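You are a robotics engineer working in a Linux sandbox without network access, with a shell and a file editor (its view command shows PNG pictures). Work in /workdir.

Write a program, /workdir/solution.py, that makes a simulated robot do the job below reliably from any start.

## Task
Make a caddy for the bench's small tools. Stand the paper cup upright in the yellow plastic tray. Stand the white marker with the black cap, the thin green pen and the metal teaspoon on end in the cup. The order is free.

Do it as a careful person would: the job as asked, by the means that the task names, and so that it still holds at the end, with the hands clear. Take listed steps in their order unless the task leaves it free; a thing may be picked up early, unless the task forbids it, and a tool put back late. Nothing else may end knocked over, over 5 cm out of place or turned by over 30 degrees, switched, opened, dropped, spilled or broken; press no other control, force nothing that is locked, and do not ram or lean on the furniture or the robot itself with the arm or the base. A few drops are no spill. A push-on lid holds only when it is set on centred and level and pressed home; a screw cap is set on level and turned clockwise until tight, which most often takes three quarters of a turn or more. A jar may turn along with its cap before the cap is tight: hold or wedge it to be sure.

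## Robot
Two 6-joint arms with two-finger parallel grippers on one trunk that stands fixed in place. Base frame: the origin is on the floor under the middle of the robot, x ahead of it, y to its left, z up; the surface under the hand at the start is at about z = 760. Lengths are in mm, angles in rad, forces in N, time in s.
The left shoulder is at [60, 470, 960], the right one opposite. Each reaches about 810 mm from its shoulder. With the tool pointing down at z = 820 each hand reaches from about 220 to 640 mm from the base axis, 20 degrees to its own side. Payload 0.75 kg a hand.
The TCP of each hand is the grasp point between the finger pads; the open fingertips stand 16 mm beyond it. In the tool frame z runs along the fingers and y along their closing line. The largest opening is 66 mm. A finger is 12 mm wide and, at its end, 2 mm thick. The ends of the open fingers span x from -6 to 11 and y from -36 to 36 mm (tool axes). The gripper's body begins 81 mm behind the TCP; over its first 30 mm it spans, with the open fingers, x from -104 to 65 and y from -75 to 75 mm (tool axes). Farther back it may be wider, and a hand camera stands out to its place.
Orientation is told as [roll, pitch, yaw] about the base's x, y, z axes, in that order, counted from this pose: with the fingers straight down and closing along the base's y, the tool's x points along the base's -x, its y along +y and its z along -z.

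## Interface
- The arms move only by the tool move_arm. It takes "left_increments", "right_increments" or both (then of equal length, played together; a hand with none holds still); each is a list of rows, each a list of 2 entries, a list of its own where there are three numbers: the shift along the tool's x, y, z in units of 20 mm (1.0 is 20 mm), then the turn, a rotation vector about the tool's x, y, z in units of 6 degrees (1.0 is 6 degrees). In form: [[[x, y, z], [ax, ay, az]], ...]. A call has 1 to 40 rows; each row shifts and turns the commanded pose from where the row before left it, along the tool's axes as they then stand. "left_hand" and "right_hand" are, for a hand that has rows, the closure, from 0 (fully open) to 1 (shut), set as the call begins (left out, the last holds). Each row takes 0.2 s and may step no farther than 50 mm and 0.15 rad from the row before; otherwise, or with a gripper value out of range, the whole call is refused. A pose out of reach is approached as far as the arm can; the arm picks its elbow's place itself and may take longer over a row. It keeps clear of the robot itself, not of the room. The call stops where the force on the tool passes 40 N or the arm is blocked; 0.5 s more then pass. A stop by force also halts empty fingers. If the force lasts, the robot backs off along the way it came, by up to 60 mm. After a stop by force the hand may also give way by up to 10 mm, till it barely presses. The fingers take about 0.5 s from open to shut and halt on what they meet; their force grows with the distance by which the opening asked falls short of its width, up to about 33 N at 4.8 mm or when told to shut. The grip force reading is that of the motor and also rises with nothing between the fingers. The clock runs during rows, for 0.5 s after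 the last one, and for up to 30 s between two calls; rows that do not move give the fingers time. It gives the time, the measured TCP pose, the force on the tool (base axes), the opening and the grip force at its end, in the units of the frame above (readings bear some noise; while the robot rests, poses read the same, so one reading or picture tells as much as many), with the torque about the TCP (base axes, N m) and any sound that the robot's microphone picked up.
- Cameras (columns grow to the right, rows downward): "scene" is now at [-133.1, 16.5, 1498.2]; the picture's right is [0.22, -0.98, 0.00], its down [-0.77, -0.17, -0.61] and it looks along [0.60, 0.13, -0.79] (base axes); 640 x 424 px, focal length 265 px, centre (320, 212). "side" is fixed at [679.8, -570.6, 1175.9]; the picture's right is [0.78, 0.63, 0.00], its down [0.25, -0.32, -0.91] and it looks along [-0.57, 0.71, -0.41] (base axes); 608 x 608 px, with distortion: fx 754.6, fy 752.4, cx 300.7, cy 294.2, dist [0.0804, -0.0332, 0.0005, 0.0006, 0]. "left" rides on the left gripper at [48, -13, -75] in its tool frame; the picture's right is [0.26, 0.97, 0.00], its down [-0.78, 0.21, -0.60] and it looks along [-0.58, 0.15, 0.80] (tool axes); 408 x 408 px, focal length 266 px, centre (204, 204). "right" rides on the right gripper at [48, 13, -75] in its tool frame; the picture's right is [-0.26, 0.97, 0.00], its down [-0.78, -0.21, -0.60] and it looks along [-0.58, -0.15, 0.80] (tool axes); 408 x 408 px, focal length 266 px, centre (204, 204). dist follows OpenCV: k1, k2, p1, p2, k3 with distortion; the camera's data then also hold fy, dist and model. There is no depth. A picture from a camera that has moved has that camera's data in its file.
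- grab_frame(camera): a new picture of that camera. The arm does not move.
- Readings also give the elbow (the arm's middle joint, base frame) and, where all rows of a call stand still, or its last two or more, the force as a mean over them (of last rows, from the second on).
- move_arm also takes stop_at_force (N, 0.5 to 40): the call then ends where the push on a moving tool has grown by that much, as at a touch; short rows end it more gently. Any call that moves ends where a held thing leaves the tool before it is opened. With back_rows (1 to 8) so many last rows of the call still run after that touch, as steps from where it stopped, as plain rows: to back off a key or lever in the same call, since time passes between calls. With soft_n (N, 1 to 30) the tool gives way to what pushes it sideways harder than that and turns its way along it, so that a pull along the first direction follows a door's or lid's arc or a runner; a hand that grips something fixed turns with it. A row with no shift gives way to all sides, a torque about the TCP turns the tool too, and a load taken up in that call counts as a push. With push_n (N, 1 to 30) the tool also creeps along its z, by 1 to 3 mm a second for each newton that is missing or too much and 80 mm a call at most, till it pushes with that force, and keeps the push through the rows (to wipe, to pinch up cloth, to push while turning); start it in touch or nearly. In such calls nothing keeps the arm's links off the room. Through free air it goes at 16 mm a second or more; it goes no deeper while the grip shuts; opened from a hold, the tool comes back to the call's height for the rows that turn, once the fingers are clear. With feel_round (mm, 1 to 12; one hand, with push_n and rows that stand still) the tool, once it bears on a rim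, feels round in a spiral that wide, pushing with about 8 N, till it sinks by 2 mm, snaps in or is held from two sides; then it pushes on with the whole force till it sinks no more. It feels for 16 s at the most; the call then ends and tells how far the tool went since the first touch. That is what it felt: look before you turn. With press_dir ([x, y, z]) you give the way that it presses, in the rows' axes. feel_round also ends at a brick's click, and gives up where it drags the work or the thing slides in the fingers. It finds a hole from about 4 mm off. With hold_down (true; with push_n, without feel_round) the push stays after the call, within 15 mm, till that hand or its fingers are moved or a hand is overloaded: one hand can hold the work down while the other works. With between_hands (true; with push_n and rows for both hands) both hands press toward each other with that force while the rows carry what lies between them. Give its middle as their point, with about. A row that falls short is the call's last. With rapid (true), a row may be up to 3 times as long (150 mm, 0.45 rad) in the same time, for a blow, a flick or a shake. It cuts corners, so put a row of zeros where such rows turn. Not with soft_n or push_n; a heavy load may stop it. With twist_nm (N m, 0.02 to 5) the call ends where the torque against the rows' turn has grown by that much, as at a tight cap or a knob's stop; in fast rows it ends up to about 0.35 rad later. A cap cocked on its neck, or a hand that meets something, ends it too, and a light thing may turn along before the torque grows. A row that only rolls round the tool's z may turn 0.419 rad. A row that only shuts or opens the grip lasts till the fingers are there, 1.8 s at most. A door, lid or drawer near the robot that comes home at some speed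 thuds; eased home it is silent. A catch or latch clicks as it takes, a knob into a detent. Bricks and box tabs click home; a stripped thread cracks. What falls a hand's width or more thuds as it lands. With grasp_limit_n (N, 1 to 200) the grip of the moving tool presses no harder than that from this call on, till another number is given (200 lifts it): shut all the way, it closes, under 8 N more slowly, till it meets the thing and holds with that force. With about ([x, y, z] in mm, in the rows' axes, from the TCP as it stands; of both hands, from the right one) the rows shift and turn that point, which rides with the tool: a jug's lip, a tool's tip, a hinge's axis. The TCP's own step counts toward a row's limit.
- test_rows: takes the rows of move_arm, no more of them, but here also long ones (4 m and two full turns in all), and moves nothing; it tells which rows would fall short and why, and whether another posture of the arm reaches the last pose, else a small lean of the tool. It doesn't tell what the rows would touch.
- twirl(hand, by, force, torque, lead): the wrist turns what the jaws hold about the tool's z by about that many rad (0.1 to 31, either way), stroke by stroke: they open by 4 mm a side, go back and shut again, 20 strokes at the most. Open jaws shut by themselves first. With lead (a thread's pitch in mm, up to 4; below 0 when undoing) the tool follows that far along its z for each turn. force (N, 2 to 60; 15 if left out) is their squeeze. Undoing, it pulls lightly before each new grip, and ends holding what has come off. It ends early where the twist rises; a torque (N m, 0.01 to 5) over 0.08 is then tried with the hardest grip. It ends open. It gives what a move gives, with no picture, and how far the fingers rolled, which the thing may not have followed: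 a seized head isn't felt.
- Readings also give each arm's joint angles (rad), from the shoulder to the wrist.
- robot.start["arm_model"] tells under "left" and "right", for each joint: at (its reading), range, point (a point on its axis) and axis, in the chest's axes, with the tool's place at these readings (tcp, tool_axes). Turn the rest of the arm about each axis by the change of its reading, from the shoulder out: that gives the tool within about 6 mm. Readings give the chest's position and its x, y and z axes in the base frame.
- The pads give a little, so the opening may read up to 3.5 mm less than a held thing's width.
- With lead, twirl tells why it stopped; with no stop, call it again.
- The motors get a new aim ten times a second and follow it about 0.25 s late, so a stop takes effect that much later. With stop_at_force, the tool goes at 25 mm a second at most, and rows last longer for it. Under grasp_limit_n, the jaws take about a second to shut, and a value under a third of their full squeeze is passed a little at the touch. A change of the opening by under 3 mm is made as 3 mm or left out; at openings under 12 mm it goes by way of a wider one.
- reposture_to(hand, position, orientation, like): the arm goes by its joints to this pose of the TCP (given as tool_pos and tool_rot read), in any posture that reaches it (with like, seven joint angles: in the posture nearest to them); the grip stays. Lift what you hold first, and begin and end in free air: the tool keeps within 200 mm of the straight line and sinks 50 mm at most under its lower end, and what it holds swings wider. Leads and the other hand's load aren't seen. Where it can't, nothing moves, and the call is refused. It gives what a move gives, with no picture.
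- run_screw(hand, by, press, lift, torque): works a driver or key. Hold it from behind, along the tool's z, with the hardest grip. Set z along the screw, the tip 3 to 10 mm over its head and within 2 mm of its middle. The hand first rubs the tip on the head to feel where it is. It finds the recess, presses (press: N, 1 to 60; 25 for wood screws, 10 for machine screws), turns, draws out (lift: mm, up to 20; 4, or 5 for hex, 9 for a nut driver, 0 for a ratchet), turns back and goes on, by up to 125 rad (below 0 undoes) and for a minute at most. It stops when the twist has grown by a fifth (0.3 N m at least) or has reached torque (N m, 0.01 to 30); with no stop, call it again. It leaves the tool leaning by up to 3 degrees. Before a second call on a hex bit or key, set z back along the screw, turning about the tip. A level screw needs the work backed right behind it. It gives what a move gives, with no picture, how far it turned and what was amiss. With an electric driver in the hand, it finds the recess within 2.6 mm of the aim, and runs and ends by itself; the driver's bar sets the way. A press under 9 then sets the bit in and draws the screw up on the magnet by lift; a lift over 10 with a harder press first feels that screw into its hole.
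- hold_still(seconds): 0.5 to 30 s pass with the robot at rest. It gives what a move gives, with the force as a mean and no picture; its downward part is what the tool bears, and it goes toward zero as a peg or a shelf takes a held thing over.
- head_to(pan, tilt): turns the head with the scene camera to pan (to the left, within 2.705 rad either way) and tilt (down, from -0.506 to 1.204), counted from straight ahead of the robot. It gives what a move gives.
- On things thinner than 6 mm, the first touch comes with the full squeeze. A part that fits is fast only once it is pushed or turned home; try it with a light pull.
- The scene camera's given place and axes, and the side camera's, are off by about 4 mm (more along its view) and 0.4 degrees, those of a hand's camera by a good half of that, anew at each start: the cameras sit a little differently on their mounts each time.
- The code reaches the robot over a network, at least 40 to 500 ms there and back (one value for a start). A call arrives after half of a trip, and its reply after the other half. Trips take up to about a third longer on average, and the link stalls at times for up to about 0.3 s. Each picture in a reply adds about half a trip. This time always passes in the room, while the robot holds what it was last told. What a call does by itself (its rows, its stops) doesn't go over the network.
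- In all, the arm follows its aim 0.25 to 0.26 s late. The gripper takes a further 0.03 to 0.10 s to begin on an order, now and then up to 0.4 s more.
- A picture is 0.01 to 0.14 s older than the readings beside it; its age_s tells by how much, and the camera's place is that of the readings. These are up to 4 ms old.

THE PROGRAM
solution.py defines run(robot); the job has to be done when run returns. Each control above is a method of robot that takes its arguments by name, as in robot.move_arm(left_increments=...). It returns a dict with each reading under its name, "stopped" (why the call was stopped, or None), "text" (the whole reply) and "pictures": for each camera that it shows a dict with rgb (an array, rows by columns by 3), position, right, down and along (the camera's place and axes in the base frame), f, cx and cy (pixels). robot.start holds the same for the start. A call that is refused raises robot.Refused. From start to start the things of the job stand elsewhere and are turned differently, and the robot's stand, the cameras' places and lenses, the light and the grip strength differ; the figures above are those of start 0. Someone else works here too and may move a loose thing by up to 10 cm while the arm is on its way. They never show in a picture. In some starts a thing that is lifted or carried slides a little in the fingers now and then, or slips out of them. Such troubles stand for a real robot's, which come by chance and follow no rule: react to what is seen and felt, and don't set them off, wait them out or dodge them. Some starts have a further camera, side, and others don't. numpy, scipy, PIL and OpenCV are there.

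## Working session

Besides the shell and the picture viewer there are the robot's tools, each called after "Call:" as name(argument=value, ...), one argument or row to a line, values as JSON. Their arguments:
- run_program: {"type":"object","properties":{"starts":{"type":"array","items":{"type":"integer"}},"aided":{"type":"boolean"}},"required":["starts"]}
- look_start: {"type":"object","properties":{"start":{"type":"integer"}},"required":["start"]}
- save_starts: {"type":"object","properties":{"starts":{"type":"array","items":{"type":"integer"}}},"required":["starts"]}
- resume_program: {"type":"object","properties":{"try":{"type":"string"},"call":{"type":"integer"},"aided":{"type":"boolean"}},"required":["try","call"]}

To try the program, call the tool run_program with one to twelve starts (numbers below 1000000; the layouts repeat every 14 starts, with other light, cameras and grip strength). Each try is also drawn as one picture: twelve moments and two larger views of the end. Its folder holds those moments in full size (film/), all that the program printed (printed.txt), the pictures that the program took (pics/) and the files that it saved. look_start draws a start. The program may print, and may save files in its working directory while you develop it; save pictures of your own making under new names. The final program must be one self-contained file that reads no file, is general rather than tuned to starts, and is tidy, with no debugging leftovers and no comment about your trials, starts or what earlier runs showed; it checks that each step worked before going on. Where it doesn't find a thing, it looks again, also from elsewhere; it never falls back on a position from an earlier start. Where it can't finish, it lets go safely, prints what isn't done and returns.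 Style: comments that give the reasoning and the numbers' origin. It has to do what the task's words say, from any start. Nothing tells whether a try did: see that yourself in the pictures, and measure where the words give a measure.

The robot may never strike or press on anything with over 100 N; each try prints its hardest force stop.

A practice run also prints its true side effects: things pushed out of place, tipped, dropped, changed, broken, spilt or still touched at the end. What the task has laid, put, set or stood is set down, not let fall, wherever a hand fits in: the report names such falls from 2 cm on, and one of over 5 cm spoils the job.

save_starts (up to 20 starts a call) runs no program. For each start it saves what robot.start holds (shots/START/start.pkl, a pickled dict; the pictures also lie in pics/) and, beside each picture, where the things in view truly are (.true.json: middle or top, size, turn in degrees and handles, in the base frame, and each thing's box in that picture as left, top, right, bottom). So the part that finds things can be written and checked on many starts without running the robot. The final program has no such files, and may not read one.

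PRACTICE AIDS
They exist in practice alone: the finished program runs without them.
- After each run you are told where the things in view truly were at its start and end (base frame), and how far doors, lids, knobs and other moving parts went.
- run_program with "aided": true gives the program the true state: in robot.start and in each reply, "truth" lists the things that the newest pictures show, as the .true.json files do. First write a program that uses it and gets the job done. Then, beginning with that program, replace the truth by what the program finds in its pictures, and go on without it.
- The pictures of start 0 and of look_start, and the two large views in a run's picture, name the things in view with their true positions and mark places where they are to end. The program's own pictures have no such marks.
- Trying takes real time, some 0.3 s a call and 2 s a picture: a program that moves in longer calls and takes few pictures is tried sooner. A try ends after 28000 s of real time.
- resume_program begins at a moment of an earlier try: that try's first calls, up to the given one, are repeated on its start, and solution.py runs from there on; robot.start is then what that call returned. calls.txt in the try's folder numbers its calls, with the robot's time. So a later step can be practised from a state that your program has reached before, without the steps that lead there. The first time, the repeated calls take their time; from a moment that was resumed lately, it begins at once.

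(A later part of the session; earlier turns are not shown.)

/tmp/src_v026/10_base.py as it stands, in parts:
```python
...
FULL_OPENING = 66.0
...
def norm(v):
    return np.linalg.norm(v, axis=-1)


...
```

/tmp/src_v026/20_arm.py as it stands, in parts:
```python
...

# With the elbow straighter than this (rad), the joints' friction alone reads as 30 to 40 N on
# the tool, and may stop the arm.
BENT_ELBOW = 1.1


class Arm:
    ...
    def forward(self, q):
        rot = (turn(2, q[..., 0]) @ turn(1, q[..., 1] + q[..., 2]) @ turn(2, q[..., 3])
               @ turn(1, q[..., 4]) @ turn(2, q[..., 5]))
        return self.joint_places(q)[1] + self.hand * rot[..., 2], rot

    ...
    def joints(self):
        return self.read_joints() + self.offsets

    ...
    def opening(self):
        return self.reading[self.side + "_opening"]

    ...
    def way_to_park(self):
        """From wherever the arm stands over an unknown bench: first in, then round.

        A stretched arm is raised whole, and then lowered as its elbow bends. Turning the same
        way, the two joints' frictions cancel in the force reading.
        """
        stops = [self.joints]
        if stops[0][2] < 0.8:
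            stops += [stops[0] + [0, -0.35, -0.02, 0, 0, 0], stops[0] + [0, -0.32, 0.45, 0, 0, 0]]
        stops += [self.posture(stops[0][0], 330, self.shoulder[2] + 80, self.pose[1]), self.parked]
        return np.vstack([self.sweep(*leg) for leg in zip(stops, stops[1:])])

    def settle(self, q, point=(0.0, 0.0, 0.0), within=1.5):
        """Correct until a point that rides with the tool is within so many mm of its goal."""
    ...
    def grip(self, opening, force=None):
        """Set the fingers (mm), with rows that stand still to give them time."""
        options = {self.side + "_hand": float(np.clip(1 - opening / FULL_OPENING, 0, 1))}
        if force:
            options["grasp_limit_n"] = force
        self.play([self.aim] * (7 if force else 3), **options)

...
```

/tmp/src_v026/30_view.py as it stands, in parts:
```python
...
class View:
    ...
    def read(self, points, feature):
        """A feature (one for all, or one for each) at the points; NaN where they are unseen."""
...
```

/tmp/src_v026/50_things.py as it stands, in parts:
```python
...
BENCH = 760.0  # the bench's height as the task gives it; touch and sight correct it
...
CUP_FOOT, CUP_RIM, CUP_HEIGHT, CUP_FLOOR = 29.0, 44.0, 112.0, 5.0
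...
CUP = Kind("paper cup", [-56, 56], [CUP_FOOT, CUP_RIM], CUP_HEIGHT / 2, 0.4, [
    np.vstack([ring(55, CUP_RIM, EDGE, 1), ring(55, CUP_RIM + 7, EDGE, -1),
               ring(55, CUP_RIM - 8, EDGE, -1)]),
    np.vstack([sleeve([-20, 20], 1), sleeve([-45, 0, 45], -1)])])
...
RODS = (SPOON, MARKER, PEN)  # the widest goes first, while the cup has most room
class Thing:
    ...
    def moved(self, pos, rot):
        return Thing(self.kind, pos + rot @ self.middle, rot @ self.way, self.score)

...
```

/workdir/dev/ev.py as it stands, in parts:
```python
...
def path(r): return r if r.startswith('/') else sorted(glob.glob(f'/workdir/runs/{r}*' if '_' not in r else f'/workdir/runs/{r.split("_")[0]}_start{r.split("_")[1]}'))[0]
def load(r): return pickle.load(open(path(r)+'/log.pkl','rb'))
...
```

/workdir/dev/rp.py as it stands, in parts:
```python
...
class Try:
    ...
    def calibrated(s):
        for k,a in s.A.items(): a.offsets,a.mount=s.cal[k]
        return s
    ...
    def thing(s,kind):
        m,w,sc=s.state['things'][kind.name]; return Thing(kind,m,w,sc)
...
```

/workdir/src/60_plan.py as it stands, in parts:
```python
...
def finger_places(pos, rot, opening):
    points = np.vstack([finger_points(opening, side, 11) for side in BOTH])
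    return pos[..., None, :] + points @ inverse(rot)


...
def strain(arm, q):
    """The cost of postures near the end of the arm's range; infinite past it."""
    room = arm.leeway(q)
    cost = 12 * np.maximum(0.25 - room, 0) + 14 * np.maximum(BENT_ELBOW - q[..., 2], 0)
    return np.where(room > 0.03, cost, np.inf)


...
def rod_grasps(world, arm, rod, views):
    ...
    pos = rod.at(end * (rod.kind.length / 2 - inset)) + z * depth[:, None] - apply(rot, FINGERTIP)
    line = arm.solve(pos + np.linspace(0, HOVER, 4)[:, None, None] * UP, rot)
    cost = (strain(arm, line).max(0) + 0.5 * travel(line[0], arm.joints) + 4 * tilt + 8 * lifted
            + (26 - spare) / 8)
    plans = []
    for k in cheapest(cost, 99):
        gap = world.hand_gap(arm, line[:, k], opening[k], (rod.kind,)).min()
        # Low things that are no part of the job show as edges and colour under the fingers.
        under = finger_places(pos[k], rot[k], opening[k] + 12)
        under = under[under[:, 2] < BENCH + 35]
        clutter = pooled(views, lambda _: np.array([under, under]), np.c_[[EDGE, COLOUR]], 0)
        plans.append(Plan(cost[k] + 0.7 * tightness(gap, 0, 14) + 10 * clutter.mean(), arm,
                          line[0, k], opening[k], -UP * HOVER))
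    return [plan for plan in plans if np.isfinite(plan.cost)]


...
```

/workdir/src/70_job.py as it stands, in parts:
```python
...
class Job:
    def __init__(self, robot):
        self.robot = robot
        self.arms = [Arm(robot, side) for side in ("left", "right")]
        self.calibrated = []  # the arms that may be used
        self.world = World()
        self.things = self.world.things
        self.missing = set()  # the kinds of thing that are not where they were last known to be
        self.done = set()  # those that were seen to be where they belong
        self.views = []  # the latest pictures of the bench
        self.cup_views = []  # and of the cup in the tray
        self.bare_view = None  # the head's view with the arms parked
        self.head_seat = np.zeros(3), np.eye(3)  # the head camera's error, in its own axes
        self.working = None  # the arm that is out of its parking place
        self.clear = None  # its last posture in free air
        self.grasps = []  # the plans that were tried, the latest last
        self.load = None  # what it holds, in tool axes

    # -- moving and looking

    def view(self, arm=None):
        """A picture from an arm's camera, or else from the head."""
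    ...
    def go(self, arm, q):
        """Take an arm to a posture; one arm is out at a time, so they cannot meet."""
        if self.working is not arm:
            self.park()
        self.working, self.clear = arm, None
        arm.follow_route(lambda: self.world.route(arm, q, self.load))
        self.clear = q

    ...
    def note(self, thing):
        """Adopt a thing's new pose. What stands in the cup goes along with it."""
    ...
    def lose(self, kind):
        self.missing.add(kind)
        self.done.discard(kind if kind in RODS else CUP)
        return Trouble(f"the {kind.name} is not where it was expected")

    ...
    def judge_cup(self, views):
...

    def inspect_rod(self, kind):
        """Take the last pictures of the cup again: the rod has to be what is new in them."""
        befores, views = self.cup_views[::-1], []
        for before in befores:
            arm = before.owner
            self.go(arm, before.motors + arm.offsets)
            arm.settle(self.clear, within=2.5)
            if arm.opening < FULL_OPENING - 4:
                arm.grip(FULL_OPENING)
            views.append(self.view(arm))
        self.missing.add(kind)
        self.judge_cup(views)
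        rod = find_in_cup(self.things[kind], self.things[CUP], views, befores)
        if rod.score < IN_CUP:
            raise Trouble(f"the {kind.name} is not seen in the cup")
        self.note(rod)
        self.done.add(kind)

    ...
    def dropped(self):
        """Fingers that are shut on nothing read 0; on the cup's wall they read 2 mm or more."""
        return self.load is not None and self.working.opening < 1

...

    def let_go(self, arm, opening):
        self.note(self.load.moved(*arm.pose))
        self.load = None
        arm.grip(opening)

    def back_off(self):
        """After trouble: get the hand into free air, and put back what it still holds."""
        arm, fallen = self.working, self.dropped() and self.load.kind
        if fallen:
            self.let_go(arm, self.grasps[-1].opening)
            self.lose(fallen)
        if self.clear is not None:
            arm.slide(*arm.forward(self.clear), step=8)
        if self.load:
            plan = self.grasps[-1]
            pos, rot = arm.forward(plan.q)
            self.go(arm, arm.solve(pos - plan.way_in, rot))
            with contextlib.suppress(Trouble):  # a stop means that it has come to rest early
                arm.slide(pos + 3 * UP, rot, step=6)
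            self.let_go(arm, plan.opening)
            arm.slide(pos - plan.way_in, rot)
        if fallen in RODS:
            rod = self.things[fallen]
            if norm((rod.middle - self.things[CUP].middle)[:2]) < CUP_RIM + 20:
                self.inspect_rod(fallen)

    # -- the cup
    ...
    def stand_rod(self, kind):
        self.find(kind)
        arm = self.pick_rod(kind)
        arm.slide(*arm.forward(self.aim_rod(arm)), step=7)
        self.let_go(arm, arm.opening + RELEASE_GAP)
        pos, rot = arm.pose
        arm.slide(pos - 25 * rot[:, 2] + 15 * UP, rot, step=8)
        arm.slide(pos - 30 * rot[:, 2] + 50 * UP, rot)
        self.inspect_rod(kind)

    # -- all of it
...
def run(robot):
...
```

Call:
run_program(
  starts=[42,43,44,45,46,47,48],
  aided=true,
)

```text
start 42: the program ran to its end; ended at 460 s after 215 calls; force stops 0; side effects: none; picture: runs/026_start42/film.png
truly, at the start (base frame, mm): paper cup middle [390.0, -163.0, 816.0], turned 26.0 degrees; tester tray top [380.0, 50.0, 764.0], turned -90.0 degrees; marker pen middle [370.0, 143.0, 769.0], turned -4.0 degrees; paper cup top [390.0, -163.0, 765.0], turned 26.0 degrees; pen middle [305.0, 258.0, 765.0], turned 42.0 degrees; teaspoon middle [251.0, -58.0, 767.0], turned -89.0 degrees; tray for opened packs middle [380.0, 50.0, 777.0], turned -90.0 degrees; sponge middle [520.0, -120.0, 776.0]; tasting dish middle [520.0, 100.0, 775.0], turned -90.0 degrees; tasting dish middle [520.0, 0.0, 775.0], turned -90.0 degrees; microfibre cloth middle [529.0, -349.0, 773.0], its own corners [[539.0, -280.0, 763.0], [608.0, -376.0, 774.0], [535.0, -463.0, 778.0], [415.0, -302.0, 763.0]], 56% lying open; stock card middle [520.0, 290.0, 760.0], turned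 -87.0 degrees
truly, at the end (base frame, mm): paper cup middle [372.0, 60.0, 820.0], turned -107.0 degrees; tester tray top [380.0, 50.0, 764.0], turned -90.0 degrees; marker pen middle [378.0, 33.0, 841.0], turned 58.0 degrees; paper cup top [372.0, 60.0, 769.0], turned -107.0 degrees; pen middle [400.0, 60.0, 839.0], turned -37.0 degrees; teaspoon middle [375.0, 73.0, 832.0], turned -65.0 degrees; mint dip jar middle [537.0, 842.0, 814.0], turned -58.0 degrees
truly, parts that move: relish carton front flap turns from 0 (shut) to 150 (open) degrees: -0 at the start, -0 to -0 on the way, -0 at the end; spray bottle trigger turns from 0 (shut) to 20 (open) degrees: -0 at the start, -0 to -0 on the way, -0 at the end; relish carton back flap turns from 0 (shut) to 150 (open) degrees: -0 at the start, -0 to -0 on the way, -0 at the end; check scale tare button slides from 0 (shut) to 2 (open) mm: -0 at the start, -0 to -0 on the way, -0 at the end; clear key slides from 0 (shut) to 3 (open) mm: -0 at the start, -0 to -0 on the way, -0 at the end
stopped in row 6 (left hand): the held thing left the tool
cpu 37

start 43: the program ran to its end; ended at 407 s after 190 calls; force stops 0; side effects: none; picture: runs/026_start43/film.png
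truly, at the start (base frame, mm): paper cup middle [410.0, 0.0, 816.0], turned 43.0 degrees; tester tray top [398.0, 226.0, 764.0], turned 176.0 degrees; marker pen middle [483.0, 399.0, 769.0], turned -87.0 degrees; paper cup top [410.0, 0.0, 765.0], turned 43.0 degrees; pen middle [352.0, 403.0, 765.0], turned 132.0 degrees; teaspoon middle [291.0, -23.0, 767.0], turned 105.0 degrees; sponge middle [570.0, 30.0, 776.0]; tray for opened packs middle [398.0, 226.0, 777.0], turned 176.0 degrees; tasting dish middle [570.0, 150.0, 775.0], turned -90.0 degrees; microfibre cloth middle [579.0, -199.0, 773.0], its own corners [[589.0, -130.0, 763.0], [658.0, -226.0, 774.0], [585.0, -313.0, 778.0], [465.0, -152.0, 763.0]], 56% lying open; stock card middle [570.0, 440.0, 760.0], turned -87.0 degrees; tasting dish middle [570.0, 250.0, 775.0], turned -90.0 degrees; ink pad middle [700.0, 370.0, 768.0], turned -90.0 degrees; rubber stamp middle [700.0, 505.0, 799.0], turned -90.0 degrees
truly, at the end (base frame, mm): paper cup middle [397.0, 229.0, 820.0], turned 165.0 degrees; tester tray top [398.0, 226.0, 764.0], turned 176.0 degrees; marker pen middle [397.0, 210.0, 835.0], turned -121.0 degrees; paper cup top [397.0, 229.0, 769.0], turned 165.0 degrees; pen middle [416.0, 221.0, 834.0], turned 120.0 degrees; teaspoon middle [380.0, 209.0, 834.0], turned 66.0 degrees
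truly, parts that move: clear key slides from 0 (shut) to 3 (open) mm: -0 at the start, -0 to -0 on the way, -0 at the end; print key slides from 0 (shut) to 3 (open) mm: -0 at the start, -0 to -0 on the way, -0 at the end; relish carton front flap turns from 0 (shut) to 150 (open) degrees: -0 at the start, -0 to -0 on the way, -0 at the end; spray bottle trigger turns from 0 (shut) to 20 (open) degrees: -0 at the start, -0 to -0 on the way, -0 at the end; check scale tare button slides from 0 (shut) to 2 (open) mm: -0 at the start, -0 to -0 on the way, -0 at the end; right stock cupboard door turns from 0 (shut) to 108 (open) degrees: 0 at the start, 0 to 0 on the way, 0 at the end; left stock cupboard door turns from 0 (shut) to 108 (open) degrees: 0 at the start, 0 to 0 on the way, 0 at the end
the teaspoon has been moved
cpu 37

start 44: the program ran to its end; ended at 411 s after 164 calls; force stops 0; side effects: none; picture: runs/026_start44/film.png
truly, at the start (base frame, mm): paper cup middle [542.0, -178.0, 816.0], turned -156.0 degrees; tester tray top [515.0, -10.0, 764.0], turned -15.0 degrees; marker pen middle [497.0, 215.0, 769.0], turned -122.0 degrees; paper cup top [542.0, -178.0, 765.0], turned -156.0 degrees; pen middle [360.0, 140.0, 765.0], turned -84.0 degrees; teaspoon middle [396.0, -220.0, 767.0], turned 145.0 degrees; tray for opened packs middle [515.0, -10.0, 777.0], turned -15.0 degrees; sponge middle [670.0, -170.0, 776.0]; tasting dish middle [670.0, -50.0, 775.0], turned -90.0 degrees
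truly, at the end (base frame, mm): paper cup middle [513.0, -27.0, 820.0], turned 155.0 degrees; tester tray top [515.0, -10.0, 764.0], turned -15.0 degrees; marker pen middle [532.0, -34.0, 842.0], turned 33.0 degrees; paper cup top [513.0, -27.0, 769.0], turned 155.0 degrees; pen middle [509.0, -37.0, 832.0], turned -77.0 degrees; teaspoon middle [518.0, -16.0, 831.0], turned -90.0 degrees
truly, parts that move: relish carton front flap turns from 0 (shut) to 150 (open) degrees: -0 at the start, -0 to -0 on the way, -0 at the end; right stock cupboard door turns from 0 (shut) to 108 (open) degrees: 0 at the start, 0 to 0 on the way, 0 at the end; left stock cupboard door turns from 0 (shut) to 108 (open) degrees: 0 at the start, 0 to 0 on the way, 0 at the end
cpu 32

start 45: the program ran to its end; ended at 495 s after 204 calls; force stops 0; side effects: none; picture: runs/026_start45/film.png
truly, at the start (base frame, mm): paper cup middle [433.0, -62.0, 816.0], turned -100.0 degrees; tester tray top [391.0, 161.0, 764.0], turned -111.0 degrees; marker pen middle [468.0, 424.0, 769.0], turned -145.0 degrees; paper cup top [433.0, -62.0, 765.0], turned -100.0 degrees; pen middle [349.0, 411.0, 765.0], turned -120.0 degrees; teaspoon middle [353.0, -11.0, 767.0], turned 89.0 degrees; tray for opened packs middle [391.0, 161.0, 777.0], turned -111.0 degrees; stock card middle [570.0, 440.0, 760.0], turned -87.0 degrees; sponge middle [570.0, 30.0, 776.0]; tasting dish middle [570.0, 250.0, 775.0], turned -90.0 degrees; tasting dish middle [570.0, 150.0, 775.0], turned -90.0 degrees; microfibre cloth middle [579.0, -199.0, 773.0], its own corners [[589.0, -130.0, 763.0], [658.0, -226.0, 774.0], [585.0, -313.0, 778.0], [465.0, -152.0, 763.0]], 56% lying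 open; ink pad middle [700.0, 370.0, 768.0], turned -90.0 degrees; rubber stamp middle [700.0, 505.0, 799.0], turned -90.0 degrees
truly, at the end (base frame, mm): paper cup middle [390.0, 154.0, 820.0], turned -28.0 degrees; marker pen middle [388.0, 132.0, 836.0], turned -50.0 degrees; pen middle [410.0, 134.0, 838.0], turned 114.0 degrees; teaspoon middle [388.0, 172.0, 834.0], turned -81.0 degrees
truly, parts that move: relish carton front flap turns from 0 (shut) to 150 (open) degrees: -0 at the start, -0 to -0 on the way, -0 at the end; relish carton back flap turns from 0 (shut) to 150 (open) degrees: -0 at the start, -0 to -0 on the way, -0 at the end; spray bottle trigger turns from 0 (shut) to 20 (open) degrees: -0 at the start, -0 to -0 on the way, -0 at the end; clear key slides from 0 (shut) to 3 (open) mm: -0 at the start, -0 to -0 on the way, -0 at the end; print key slides from 0 (shut) to 3 (open) mm: -0 at the start, -0 to -0 on the way, -0 at the end; right stock cupboard door turns from 0 (shut) to 108 (open) degrees: 0 at the start, 0 to 0 on the way, 0 at the end; left stock cupboard door turns from 0 (shut) to 108 (open) degrees: 0 at the start, 0 to 0 on the way, 0 at the end
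the pen has been moved
the pen is not where it was expected
cpu 38

start 46: the program ran to its end; ended at 513 s after 237 calls; force stops 0; side effects: none; picture: runs/026_start46/film.png
truly, at the start (base frame, mm): paper cup middle [399.0, -114.0, 816.0], turned 162.0 degrees; tester tray top [360.0, 42.0, 764.0], turned -89.0 degrees; marker pen middle [414.0, 191.0, 769.0], turned -72.0 degrees; paper cup top [399.0, -114.0, 765.0], turned 162.0 degrees; pen middle [326.0, 297.0, 765.0], turned -175.0 degrees; teaspoon middle [320.0, -212.0, 767.0], turned 9.0 degrees; tray for opened packs middle [360.0, 42.0, 777.0], turned -89.0 degrees; tasting dish middle [520.0, 100.0, 775.0], turned -90.0 degrees; tasting dish middle [520.0, 0.0, 775.0], turned -90.0 degrees; stock card middle [520.0, 290.0, 760.0], turned -87.0 degrees; sponge middle [520.0, -120.0, 776.0]; ink pad middle [650.0, 220.0, 768.0], turned -90.0 degrees; rubber stamp middle [650.0, 355.0, 799.0], turned -90.0 degrees
truly, at the end (base frame, mm): paper cup middle [358.0, 42.0, 820.0], turned -81.0 degrees; marker pen middle [375.0, 37.0, 836.0], turned -135.0 degrees; paper cup top [358.0, 42.0, 769.0], turned -81.0 degrees; pen middle [337.0, 41.0, 837.0], turned -57.0 degrees; teaspoon middle [342.0, 50.0, 833.0], turned -27.0 degrees; mint dip lid middle [537.0, 842.0, 858.0], turned -58.0 degrees; mint dip jar middle [537.0, 842.0, 814.0], turned -58.0 degrees
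truly, parts that move: power switch slides from 0 (shut) to 10 (open) mm: 10 at the start, 10 to 10 on the way, 10 at the end; clear key slides from 0 (shut) to 3 (open) mm: -0 at the start, -0 to -0 on the way, -0 at the end; relish carton front flap turns from 0 (shut) to 150 (open) degrees: -0 at the start, -0 to -0 on the way, -0 at the end; right stock cupboard door turns from 0 (shut) to 108 (open) degrees: 0 at the start, 0 to 0 on the way, 0 at the end; left stock cupboard door turns from 0 (shut) to 108 (open) degrees: 0 at the start, 0 to 0 on the way, 0 at the end; print key slides from 0 (shut) to 3 (open) mm: -0 at the start, -0 to -0 on the way, -0 at the end
the teaspoon has been moved
the teaspoon is not where it was expected
stopped in row 8 (left hand): the held thing left the tool
cpu 41

start 47: the program ran to its end; ended at 515 s after 226 calls; force stops 1, the hardest at 40 N; side effects: none; picture: runs/026_start47/film.png
truly, at the start (base frame, mm): paper cup middle [426.0, 26.0, 816.0], turned 7.0 degrees; tester tray top [401.0, 179.0, 764.0], turned 78.0 degrees; marker pen middle [451.0, 326.0, 769.0], turned -2.0 degrees; paper cup top [426.0, 26.0, 765.0], turned 7.0 degrees; pen middle [319.0, 455.0, 765.0], turned 139.0 degrees; teaspoon middle [295.0, -56.0, 767.0], turned 101.0 degrees; tray for opened packs middle [401.0, 179.0, 777.0], turned 78.0 degrees; sponge middle [570.0, 30.0, 776.0]; tasting dish middle [570.0, 250.0, 775.0], turned -90.0 degrees; tasting dish middle [570.0, 150.0, 775.0], turned -90.0 degrees; stock card middle [570.0, 440.0, 760.0], turned -87.0 degrees; microfibre cloth middle [579.0, -199.0, 773.0], its own corners [[589.0, -130.0, 763.0], [658.0, -226.0, 774.0], [585.0, -313.0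, 778.0], [465.0, -152.0, 763.0]], 56% lying open; ink pad middle [700.0, 370.0, 768.0], turned -90.0 degrees
truly, at the end (base frame, mm): paper cup middle [404.0, 180.0, 820.0], turned 108.0 degrees; marker pen middle [416.0, 192.0, 834.0], turned 77.0 degrees; pen middle [413.0, 155.0, 837.0], turned 135.0 degrees; teaspoon middle [383.0, 190.0, 836.0], turned 2.0 degrees
truly, parts that move: relish carton front flap turns from 0 (shut) to 150 (open) degrees: -0 at the start, -0 to -0 on the way, -0 at the end; right stock cupboard door turns from 0 (shut) to 108 (open) degrees: 0 at the start, 0 to 0 on the way, 0 at the end; left stock cupboard door turns from 0 (shut) to 108 (open) degrees: 0 at the start, 0 to 0 on the way, 0 at the end
the teaspoon has been moved
stopped in row 2 (right hand): the force on the tool passed its limit at 40 N (the readings are from after the stop)
solution.py:1327: RuntimeWarning: Mean of empty slice.
  plans.append(Plan(cost[k] + 0.7 * tightness(gap, 0, 14) + 10 * clutter.mean(), arm,
  ret = ret.dtype.type(ret / rcount)
there is no way to take the teaspoon to its place
there is no way to take the teaspoon to its place
there is no way to take the teaspoon to its place
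there is no way to take the teaspoon to its place
there is no way to take the teaspoon to its place
stopped in row 8 (left hand): the held thing left the tool
Not done: the teaspoon was not seen in its place.
cpu 38

start 48: the program ran to its end; ended at 370 s after 167 calls; force stops 0; side effects: none; picture: runs/026_start48/film.png
truly, at the start (base frame, mm): paper cup middle [437.0, 69.0, 816.0], turned -82.0 degrees; tester tray top [430.0, 200.0, 764.0], turned -90.0 degrees; marker pen middle [418.0, 433.0, 769.0], turned -114.0 degrees; paper cup top [437.0, 69.0, 765.0], turned -82.0 degrees; pen middle [385.0, 288.0, 765.0], turned -174.0 degrees; teaspoon middle [313.0, -93.0, 767.0], turned -3.0 degrees; sponge middle [570.0, 30.0, 776.0]; tray for opened packs middle [430.0, 200.0, 777.0], turned -90.0 degrees; tasting dish middle [570.0, 150.0, 775.0], turned -90.0 degrees; microfibre cloth middle [579.0, -199.0, 773.0], its own corners [[589.0, -130.0, 763.0], [658.0, -226.0, 774.0], [585.0, -313.0, 778.0], [465.0, -152.0, 763.0]], 56% lying open; tasting dish middle [570.0, 250.0, 775.0], turned -90.0 degrees; stock card middle [570.0, 440.0, 760.0], turned -87.0 degrees; ink pad middle [700.0, 370.0, 768.0], turned -90.0 degrees
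truly, at the end (base frame, mm): paper cup middle [433.0, 200.0, 820.0], turned 11.0 degrees; tester tray top [430.0, 200.0, 764.0], turned -90.0 degrees; marker pen middle [440.0, 189.0, 833.0], turned -100.0 degrees; paper cup top [433.0, 200.0, 769.0], turned 11.0 degrees; pen middle [408.0, 185.0, 838.0], turned -111.0 degrees; teaspoon middle [424.0, 183.0, 834.0], turned 53.0 degrees
truly, parts that move: check scale tare button slides from 0 (shut) to 2 (open) mm: -0 at the start, -0 to -0 on the way, -0 at the end; relish carton front flap turns from 0 (shut) to 150 (open) degrees: -0 at the start, -0 to -0 on the way, -0 at the end; right stock cupboard door turns from 0 (shut) to 108 (open) degrees: 0 at the start, 0 to 0 on the way, 0 at the end; clear key slides from 0 (shut) to 3 (open) mm: -0 at the start, -0 to -0 on the way, -0 at the end; left stock cupboard door turns from 0 (shut) to 108 (open) degrees: 0 at the start, 0 to 0 on the way, 0 at the end
cpu 33
```

```bash
cd /workdir/dev; python ev.py 026_47 66 135 -p | cut -c1-230
```

```text
66 PIC left
68 PIC left
70 PIC left
  >> judge_cup  paper  (399,186,820) e(-6,5,0) t90 s0.00;
  << judge_cup  yellow (399,184,778) e(-2,5,0) t0 s0.47; paper  (403,185,820) e(-2,4,0) t90 s0.47; 
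  >> stand_rod teaspoon
  << plan teaspoon cost 17.4 right op 35.0
73 PIC right
75 PIC right
77 PIC right
  << judge_cup  yellow (400,184,778) e(-1,5,0) t0 s0.52; paper  (405,187,820) e(0,6,0) t90 s0.53; 
79 PIC right
  << locate teaspoon right teaspo (299,-50,767) e(4,6,0) t0 s0.69; 
  << plan teaspoon cost 15.6 right op 35.0
81 r t221 (310,-119,829) op 35.0 F0.0 
82 PIC right
83 r t224 (306,-119,788) op 35.0 F0.0 teaspo->(316,-8,767) y106 t13 
88 PIC right
   TROUBLE confirm teaspoon the teaspoon has been moved
   TROUBLE reach_for teaspoon the teaspoon has been moved
   TROUBLE pick_rod teaspoon the teaspoon has been moved
   TROUBLE stand_rod teaspoon the teaspoon has been moved
  >> stand_rod teaspoon
  << plan teaspoon cost 15.8 right op 35.0
91 r t235 (298,-62,865) op 66.0 F0.0 
92 PIC right
94 PIC right
  << locate teaspoon right teaspo (318,-5,767) e(2,3,0) t0 s0.71; 
  << plan teaspoon cost 14.5 right op 35.0
96 r t242 (337,-74,827) op 35.0 F0.1 
97 PIC right
102 PIC right
110 r t260 (332,-72,774) op 8.2 F20.9 teaspo->(315,-9,767) y106 t2 
111 r t262 (335,-73,827) op 8.2 F20.7 teaspo->(316,-9,820) y106 t2 
112 PIC scene
113 r t270 (382,170,1048) op 8.2 F20.5 teaspo->(403,178,993) y18 t95 
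114 PIC scene
115 r t277 (367,182,898) op 8.2 F20.5 teaspo->(391,188,838) y15 t94 
116 r t278 (366,181,892) op 20.2 F0.2 teaspo->(384,190,836) y4 t93 
  << let_go right teaspo (389,190,844) e(5,0,8) t78 s0.71; 
121 r t292 (327,170,997) op 20.2 F0.1 ['stops so far: 1, the hardest at 40 N', 'stopped in row 2 (right hand): the force on the tool passed its limit at 40 N (the readings are from after the stop); the commanded pose is now the me
   TROUBLE inspect_rod teaspoon stopped in row 2 (right hand): the force on the tool passed its limit at 40 N (the readings are from after the stop)
   TROUBLE stand_rod teaspoon stopped in row 2 (right hand): the force on the tool passed its limit at 40 N (the readings are from after the stop)
  >> stand_rod teaspoon
   TROUBLE plan teaspoon there is no way to take the teaspoon to its place
   TROUBLE reach_for teaspoon there is no way to take the teaspoon to its place
   TROUBLE pick_rod teaspoon there is no way to take the teaspoon to its place
   TROUBLE stand_rod teaspoon there is no way to take the teaspoon to its place
  >> stand_rod teaspoon
   TROUBLE plan teaspoon there is no way to take the teaspoon to its place
   TROUBLE reach_for teaspoon there is no way to take the teaspoon to its place
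   TROUBLE pick_rod teaspoon there is no way to take the teaspoon to its place
   TROUBLE stand_rod teaspoon there is no way to take the teaspoon to its place
  >> stand_rod teaspoon
   TROUBLE plan teaspoon there is no way to take the teaspoon to its place
   TROUBLE reach_for teaspoon there is no way to take the teaspoon to its place
   TROUBLE pick_rod teaspoon there is no way to take the teaspoon to its place
   TROUBLE stand_rod teaspoon there is no way to take the teaspoon to its place
  >> stand_rod teaspoon
   TROUBLE plan teaspoon there is no way to take the teaspoon to its place
   TROUBLE reach_for teaspoon there is no way to take the teaspoon to its place
   TROUBLE pick_rod teaspoon there is no way to take the teaspoon to its place
   TROUBLE stand_rod teaspoon there is no way to take the teaspoon to its place
  >> stand_rod teaspoon
   TROUBLE plan teaspoon there is no way to take the teaspoon to its place
   TROUBLE reach_for teaspoon there is no way to take the teaspoon to its place
   TROUBLE pick_rod teaspoon there is no way to take the teaspoon to its place
   TROUBLE stand_rod teaspoon there is no way to take the teaspoon to its place
  >> stand_rod marker
  << plan marker cost 26.6 left op 44
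131 PIC left
133 PIC left
135 PIC left
  << judge_cup  yellow (399,182,778) e(-2,3,0) t0 s0.53; paper  (403,187,820) e(-2,6,0) t90 s0.48; 
```

```bash
cd /workdir/dev; cat > /tmp/m.py <<'EOF'
import sys; sys.path.insert(0,'/workdir/dev')
from rp import *
np.set_printoptions(precision=2)
t=Try('026_47').calibrated(); A=t.A['right']
n=0
for e in t.ev:
    n=e.get('n',n)
    if e['type']=='play' and 111<=n<=126: print(n,e['side'],'aim',t.A[e['side']].forward(e['aims'][-1])[0].round(),len(e['aims']),e['aims'][-1])
    if 'n' in e and 111<=n<=126 and e['type']!='grab_frame': print('   ',n,e['type'],e['r']['right_tool_pos'],e['r']['right_contact_force'],e['r']['right_joint angles'],e['r']['right_elbow'],e['r']['stopped'])
EOF
python /tmp/m.py
```

```text
    111 move_arm [334.6, -73.0, 826.6] [-2.4, -2.0, -10.2] [0.888, 0.56, 0.0, 1.574, 0.237, 0.929, 1.988] [193.0, -307.0, 1181.7] None
112 right aim [ 382.  172. 1061.] 32 [ 0.96  0.77  0.86  1.12  0.62 -1.49]
    113 move_arm [382.0, 169.6, 1047.6] [-16.7, -22.2, -2.1] [0.958, 0.77, 0.0, 0.881, 1.124, 0.623, -1.492] [205.1, -263.9, 1134.0] None
114 right aim [366. 185. 901.] 24 [ 0.99  0.97  1.04  1.73  0.55 -2.18]
    115 move_arm [367.0, 182.2, 898.5] [-0.5, -1.8, 6.5] [0.988, 0.962, 0.0, 1.047, 1.737, 0.55, -2.187] [214.0, -236.0, 1083.2] None
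115 right aim [366. 185. 901.] 3 [ 0.99  0.97  1.04  1.73  0.55 -2.18]
    116 move_arm [366.0, 181.4, 891.8] [1.5, 0.2, 3.4] [0.988, 0.97, 0.0, 1.047, 1.73, 0.552, -2.183] [215.1, -235.1, 1080.0] None
116 right aim [366. 160. 948.] 6 [ 0.96  0.81  1.19  1.77  0.59 -2.24]
    117 move_arm [363.9, 158.2, 912.4] [12.0, 20.8, -8.5] [0.965, 0.86, 0.0, 1.194, 1.763, 0.585, -2.238] [212.0, -251.2, 1109.8] None
117 right aim [365. 153. 983.] 5 [ 0.96  0.73  1.21  1.66  0.57 -2.11]
    118 move_arm [363.2, 152.4, 948.0] [12.6, 18.6, -6.8] [0.96, 0.782, 0.0, 1.213, 1.663, 0.578, -2.121] [204.9, -262.1, 1131.1] None
118 right aim [ 326.  174. 1007.] 27 [ 1.29  0.93  0.46 -0.47  1.08  2.52]
    119 move_arm [326.5, 171.0, 994.5] [-9.6, -33.9, -6.3] [1.288, 0.922, 0.0, 0.508, -0.457, 1.066, 2.522] [137.2, -205.9, 1094.1] None
119 right aim [ 327.  173. 1006.] 2 [ 1.29  0.94  0.46 -0.47  1.09  2.51]
    120 move_arm [327.4, 171.1, 993.4] [-8.9, -33.1, -5.8] [1.29, 0.939, 0.0, 0.476, -0.461, 1.086, 2.515] [136.9, -204.1, 1089.1] None
120 right aim [ 325.  171. 1035.] 2 [ 1.29  0.88  0.48 -0.47  1.07  2.51]
    121 move_arm [326.7, 170.1, 996.8] [-2.8, -13.8, -2.8] [1.29, 0.915, 0.0, 0.517, -0.464, 1.063, 2.517] [136.0, -206.9, 1096.1] stopped in row 2 (right hand): the force on the tool passed its limit at 40 N (the readings are from after the stop); the commanded pose is now the measured one
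121 right aim [ 328.  173. 1008.] 2 [ 1.29  0.93  0.46 -0.46  1.08  2.51]
    122 move_arm [327.2, 173.2, 1008.9] [2.5, 15.3, 6.7] [1.29, 0.916, 0.0, 0.483, -0.463, 1.065, 2.512] [136.0, -205.9, 1094.9] None
122 right aim [327. 171. 995.] 3 [ 1.29  0.93  0.48 -0.46  1.08  2.51]
    123 move_arm [326.4, 171.0, 1002.1] [2.6, 9.8, 6.8] [1.29, 0.915, 0.0, 0.499, -0.459, 1.068, 2.508] [136.2, -207.0, 1096.0] None
123 right aim [329. 171. 995.] 2 [ 1.29  0.94  0.47 -0.47  1.09  2.51]
    124 move_arm [327.9, 170.6, 999.3] [-10.0, -32.5, -7.0] [1.29, 0.934, 0.0, 0.471, -0.464, 1.089, 2.505] [136.9, -204.0, 1091.0] None
124 right aim [ 326.  171. 1037.] 2 [ 1.29  0.88  0.47 -0.46  1.07  2.51]
    125 move_arm [327.0, 172.4, 1012.9] [4.5, 17.4, -1.6] [1.288, 0.913, 0.0, 0.478, -0.457, 1.07, 2.512] [136.1, -207.0, 1095.9] None
125 right aim [328. 171. 992.] 4 [ 1.29  0.94  0.48 -0.47  1.08  2.51]
    126 move_arm [328.0, 171.9, 996.9] [-6.4, -24.9, -4.2] [1.29, 0.935, 0.0, 0.478, -0.466, 1.077, 2.508] [137.0, -204.2, 1090.1] None
126 right aim [ 327.  169. 1027.] 2 [ 1.29  0.89  0.48 -0.46  1.08  2.5 ]
```

```bash
cd /workdir; python - <<'EOF'
p='src/70_job.py'; s=open(p).read()
s=s.replace('''        self.load = None  # what it holds, in tool axes
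''','''        self.load = None  # what it holds, in tool axes
        self.unchecked = None  # a rod that has left the hand over the cup, until it is looked for
''')
s=s.replace('''    def inspect_rod(self, kind):
        """Take the last pictures of the cup again: the rod has to be what is new in them."""
        befores, views = self.cup_views[::-1], []
        for before in befores:
            arm = before.owner
            self.go(arm, before.motors + arm.offsets)
            arm.settle(self.clear, within=2.5)
            if arm.opening < FULL_OPENING - 4:
                arm.grip(FULL_OPENING)
            views.append(self.view(arm))
        self.missing.add(kind)
        self.judge_cup(views)
''','''    def inspect_rod(self):
        """Take the last pictures of the cup again: the rod has to be what is new in them."""
        befores, views = self.cup_views[::-1], []
        for before in befores:
            arm = before.owner
            self.go(arm, before.motors + arm.offsets)
            if arm.joints[2] > STRAIGHT_ELBOW:
                arm.settle(self.clear, within=2.5)
            if arm.opening < FULL_OPENING - 4:
                arm.grip(FULL_OPENING)
            views.append(self.view(arm))
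        kind, self.unchecked = self.unchecked, None
        self.judge_cup(views)
''')
s=s.replace('''        self.note(self.load.moved(*arm.pose))
        self.load = None
        arm.grip(opening)
''','''        thing, self.load = self.load.moved(*arm.pose), None
        self.note(thing)
        if thing.kind in RODS and norm((thing.middle - self.things[CUP].middle)[:2]) < CUP_RIM + 20:
            self.unchecked = thing.kind
            self.missing.add(thing.kind)
        arm.grip(opening)
''')
s=s.replace('''        arm, fallen = self.working, self.dropped() and self.load.kind
        if fallen:
            self.let_go(arm, self.grasps[-1].opening)
            self.lose(fallen)
''','''        arm = self.working
        if self.dropped():
            fallen = self.load.kind
            try:
                self.let_go(arm, self.grasps[-1].opening)
            finally:
                self.lose(fallen)
''')
s=s.replace('''        if fallen in RODS:
            rod = self.things[fallen]
            if norm((rod.middle - self.things[CUP].middle)[:2]) < CUP_RIM + 20:
                self.inspect_rod(fallen)
''','''        if self.unchecked:
            self.inspect_rod()
''')
s=s.replace("        self.inspect_rod(kind)\n","        self.inspect_rod()\n")
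open(p,'w').write(s)
p='src/60_plan.py'; s=open(p).read()
s=s.replace('''    cost = 12 * np.maximum(0.25 - room, 0) + 14 * np.maximum(BENT_ELBOW - q[..., 2], 0)
''','''    cost = (12 * np.maximum(0.25 - room, 0) + 14 * np.maximum(BENT_ELBOW - q[..., 2], 0)
            + 50 * np.maximum(STRAIGHT_ELBOW - q[..., 2], 0))
''')
s=s.replace('''        under = finger_places(pos[k], rot[k], opening[k] + 12)
        under = under[under[:, 2] < BENCH + 35]
''','''        under = finger_places(pos[k], rot[k], opening[k] + 12)
        under = under[under[:, 2] < under[:, 2].min() + 35]
''')
open(p,'w').write(s)
p='src/20_arm.py'; s=open(p).read()
s=s.replace('''# With the elbow straighter than this (rad), the joints' friction alone reads as 30 to 40 N on
# the tool, and may stop the arm.
BENT_ELBOW = 1.1
''','''# The straighter the elbow, the larger the force on the tool that the joints' friction alone
# reads as: about 25 N at the first of these angles. From the second on it may stop the arm.
BENT_ELBOW, STRAIGHT_ELBOW = 1.1, 0.8
''').replace("if stops[0][2] < 0.8:","if stops[0][2] < STRAIGHT_ELBOW:")
open(p,'w').write(s)
EOF
cd dev; cat cupsheet.py; cat > /tmp/n.py <<'EOF'
import sys; sys.path.insert(0,'/workdir/dev')
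import ev,glob,numpy as np
X=[]
for f in sorted(glob.glob('/workdir/runs/02[2-6]*')):
    D=ev.load(f)
    for e in D['ev']:
        if e['type']=='move_arm':
            s='left' if 'left_increments' in e['args'] else 'right'; r=e['r']
            if r[s+'_tool_pos'][2]>830: X.append((r[s+'_joint angles'][3],np.linalg.norm(r[s+'_contact_force'])))
X=np.array(X)
for a in np.arange(0.4,2,0.15):
    F=X[(X[:,0]>=a)&(X[:,0]<a+0.15),1]
    if len(F): print(round(a,2),len(F),np.percentile(F,[50,90,100]).round())
EOF
python /tmp/n.py
```

```text
"""cupsheet.py RUN n n n...: crops round the cup, with the fitted rods if -d"""
from rp import *
t=Try(sys.argv[1]).calibrated(); ims=[]
for n in [int(a) for a in sys.argv[2:] if a[0]!='-']:
    v=t.view(n); nxt=[e for e in t.ev[[id(x) for x in t.ev].index(id(t.last)):] if 'state' in e][0]; t.state=nxt['state']
    cup=t.thing(CUP); size=330; px,d=v.project(cup.at(45)); s=size/2/(85*v.focal/d)
    M=np.array([[s,0,size/2-s*px[0]],[0,s,size/2-s*px[1]]])
    im=cv2.warpAffine(v.rgb,M,(size,size),flags=cv2.INTER_CUBIC); im=np.clip(im*230/np.percentile(im,98),0,255).astype(np.uint8)
    if '-d' in sys.argv:
        for k,c in zip(RODS,[(255,0,0),(0,80,255),(255,0,255)]):
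            if k.name in t.state['things'] and abs(t.thing(k).way[2])>.6:
                for p in v.project(t.thing(k).balls()[0])[0]*s+M[:,2]: cv2.circle(im,(int(p[0]),int(p[1])),2,c,-1)
    ims.append(label(im,str(n)))
sheet(ims,min(len(ims),3 if len(ims)<10 else 4))
0.4 17 [18. 35. 39.]
0.55 8 [23. 36. 36.]
0.7 18 [23. 32. 33.]
0.85 66 [22. 28. 30.]
1.0 209 [19. 25. 29.]
1.15 319 [16. 23. 27.]
1.3 302 [13. 21. 24.]
1.45 289 [11. 19. 24.]
1.6 170 [10. 18. 24.]
1.75 159 [11. 17. 19.]
1.9 308 [11. 15. 19.]
```

```bash
cd /workdir; python - <<'EOF'
p='src/70_job.py'; s=open(p).read()
old=s[s.index("    def let_go(self"):s.index("        if self.clear is not None:")]
new='''    def let_go(self, arm, opening):
        """Open the hand. What has fallen from it, or has gone into the cup, must be looked for."""
        thing = self.load.moved(*arm.pose)
        self.note(thing)
        if thing.kind in RODS and norm((thing.middle - self.things[CUP].middle)[:2]) < CUP_RIM + 20:
            self.unchecked = thing.kind
        if self.dropped() or self.unchecked is thing.kind:
            self.lose(thing.kind)
        self.load = None
        arm.grip(opening)

    def back_off(self):
        """After trouble: get the hand into free air, and put back what it still holds."""
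        arm = self.working
        if self.dropped():
            self.let_go(arm, self.grasps[-1].opening)
'''
s=s.replace(old,new); open(p,'w').write(s)
p='src/20_arm.py'; s=open(p).read()
s=s.replace("# reads as: about 25 N at the first of these angles. From the second on it may stop the arm.","# reads as: up to 29 N at the first of these angles, and past the second the 40 N that stop it.")
open(p,'w').write(s)
EOF
sed -i "s/e\['tag'\].startswith('inspect_rod')/e['tag'].startswith('inspect_rod')/" dev/*.py; sh dev/mk.sh; cd dev; python - <<'EOF'
from rp import *
for r in ('026_42','026_44'): print(r,Try(r).pics[-3:])
EOF
python - <<'EOF'
import subprocess,cv2,numpy as np
from rp import *
ims=[]
for r in ('026_42','026_44'):
    subprocess.run(['python','cupsheet.py',r]+[str(n) for n in Try(r).pics[-3:]]); ims.append(cv2.imread('/workdir/v/a.png'))
cv2.imwrite('/workdir/v/a.png',np.vstack(ims))
EOF
```

```text
1911 solution.py
026_42 [208, 210, 214]
026_44 [158, 160, 163]
```

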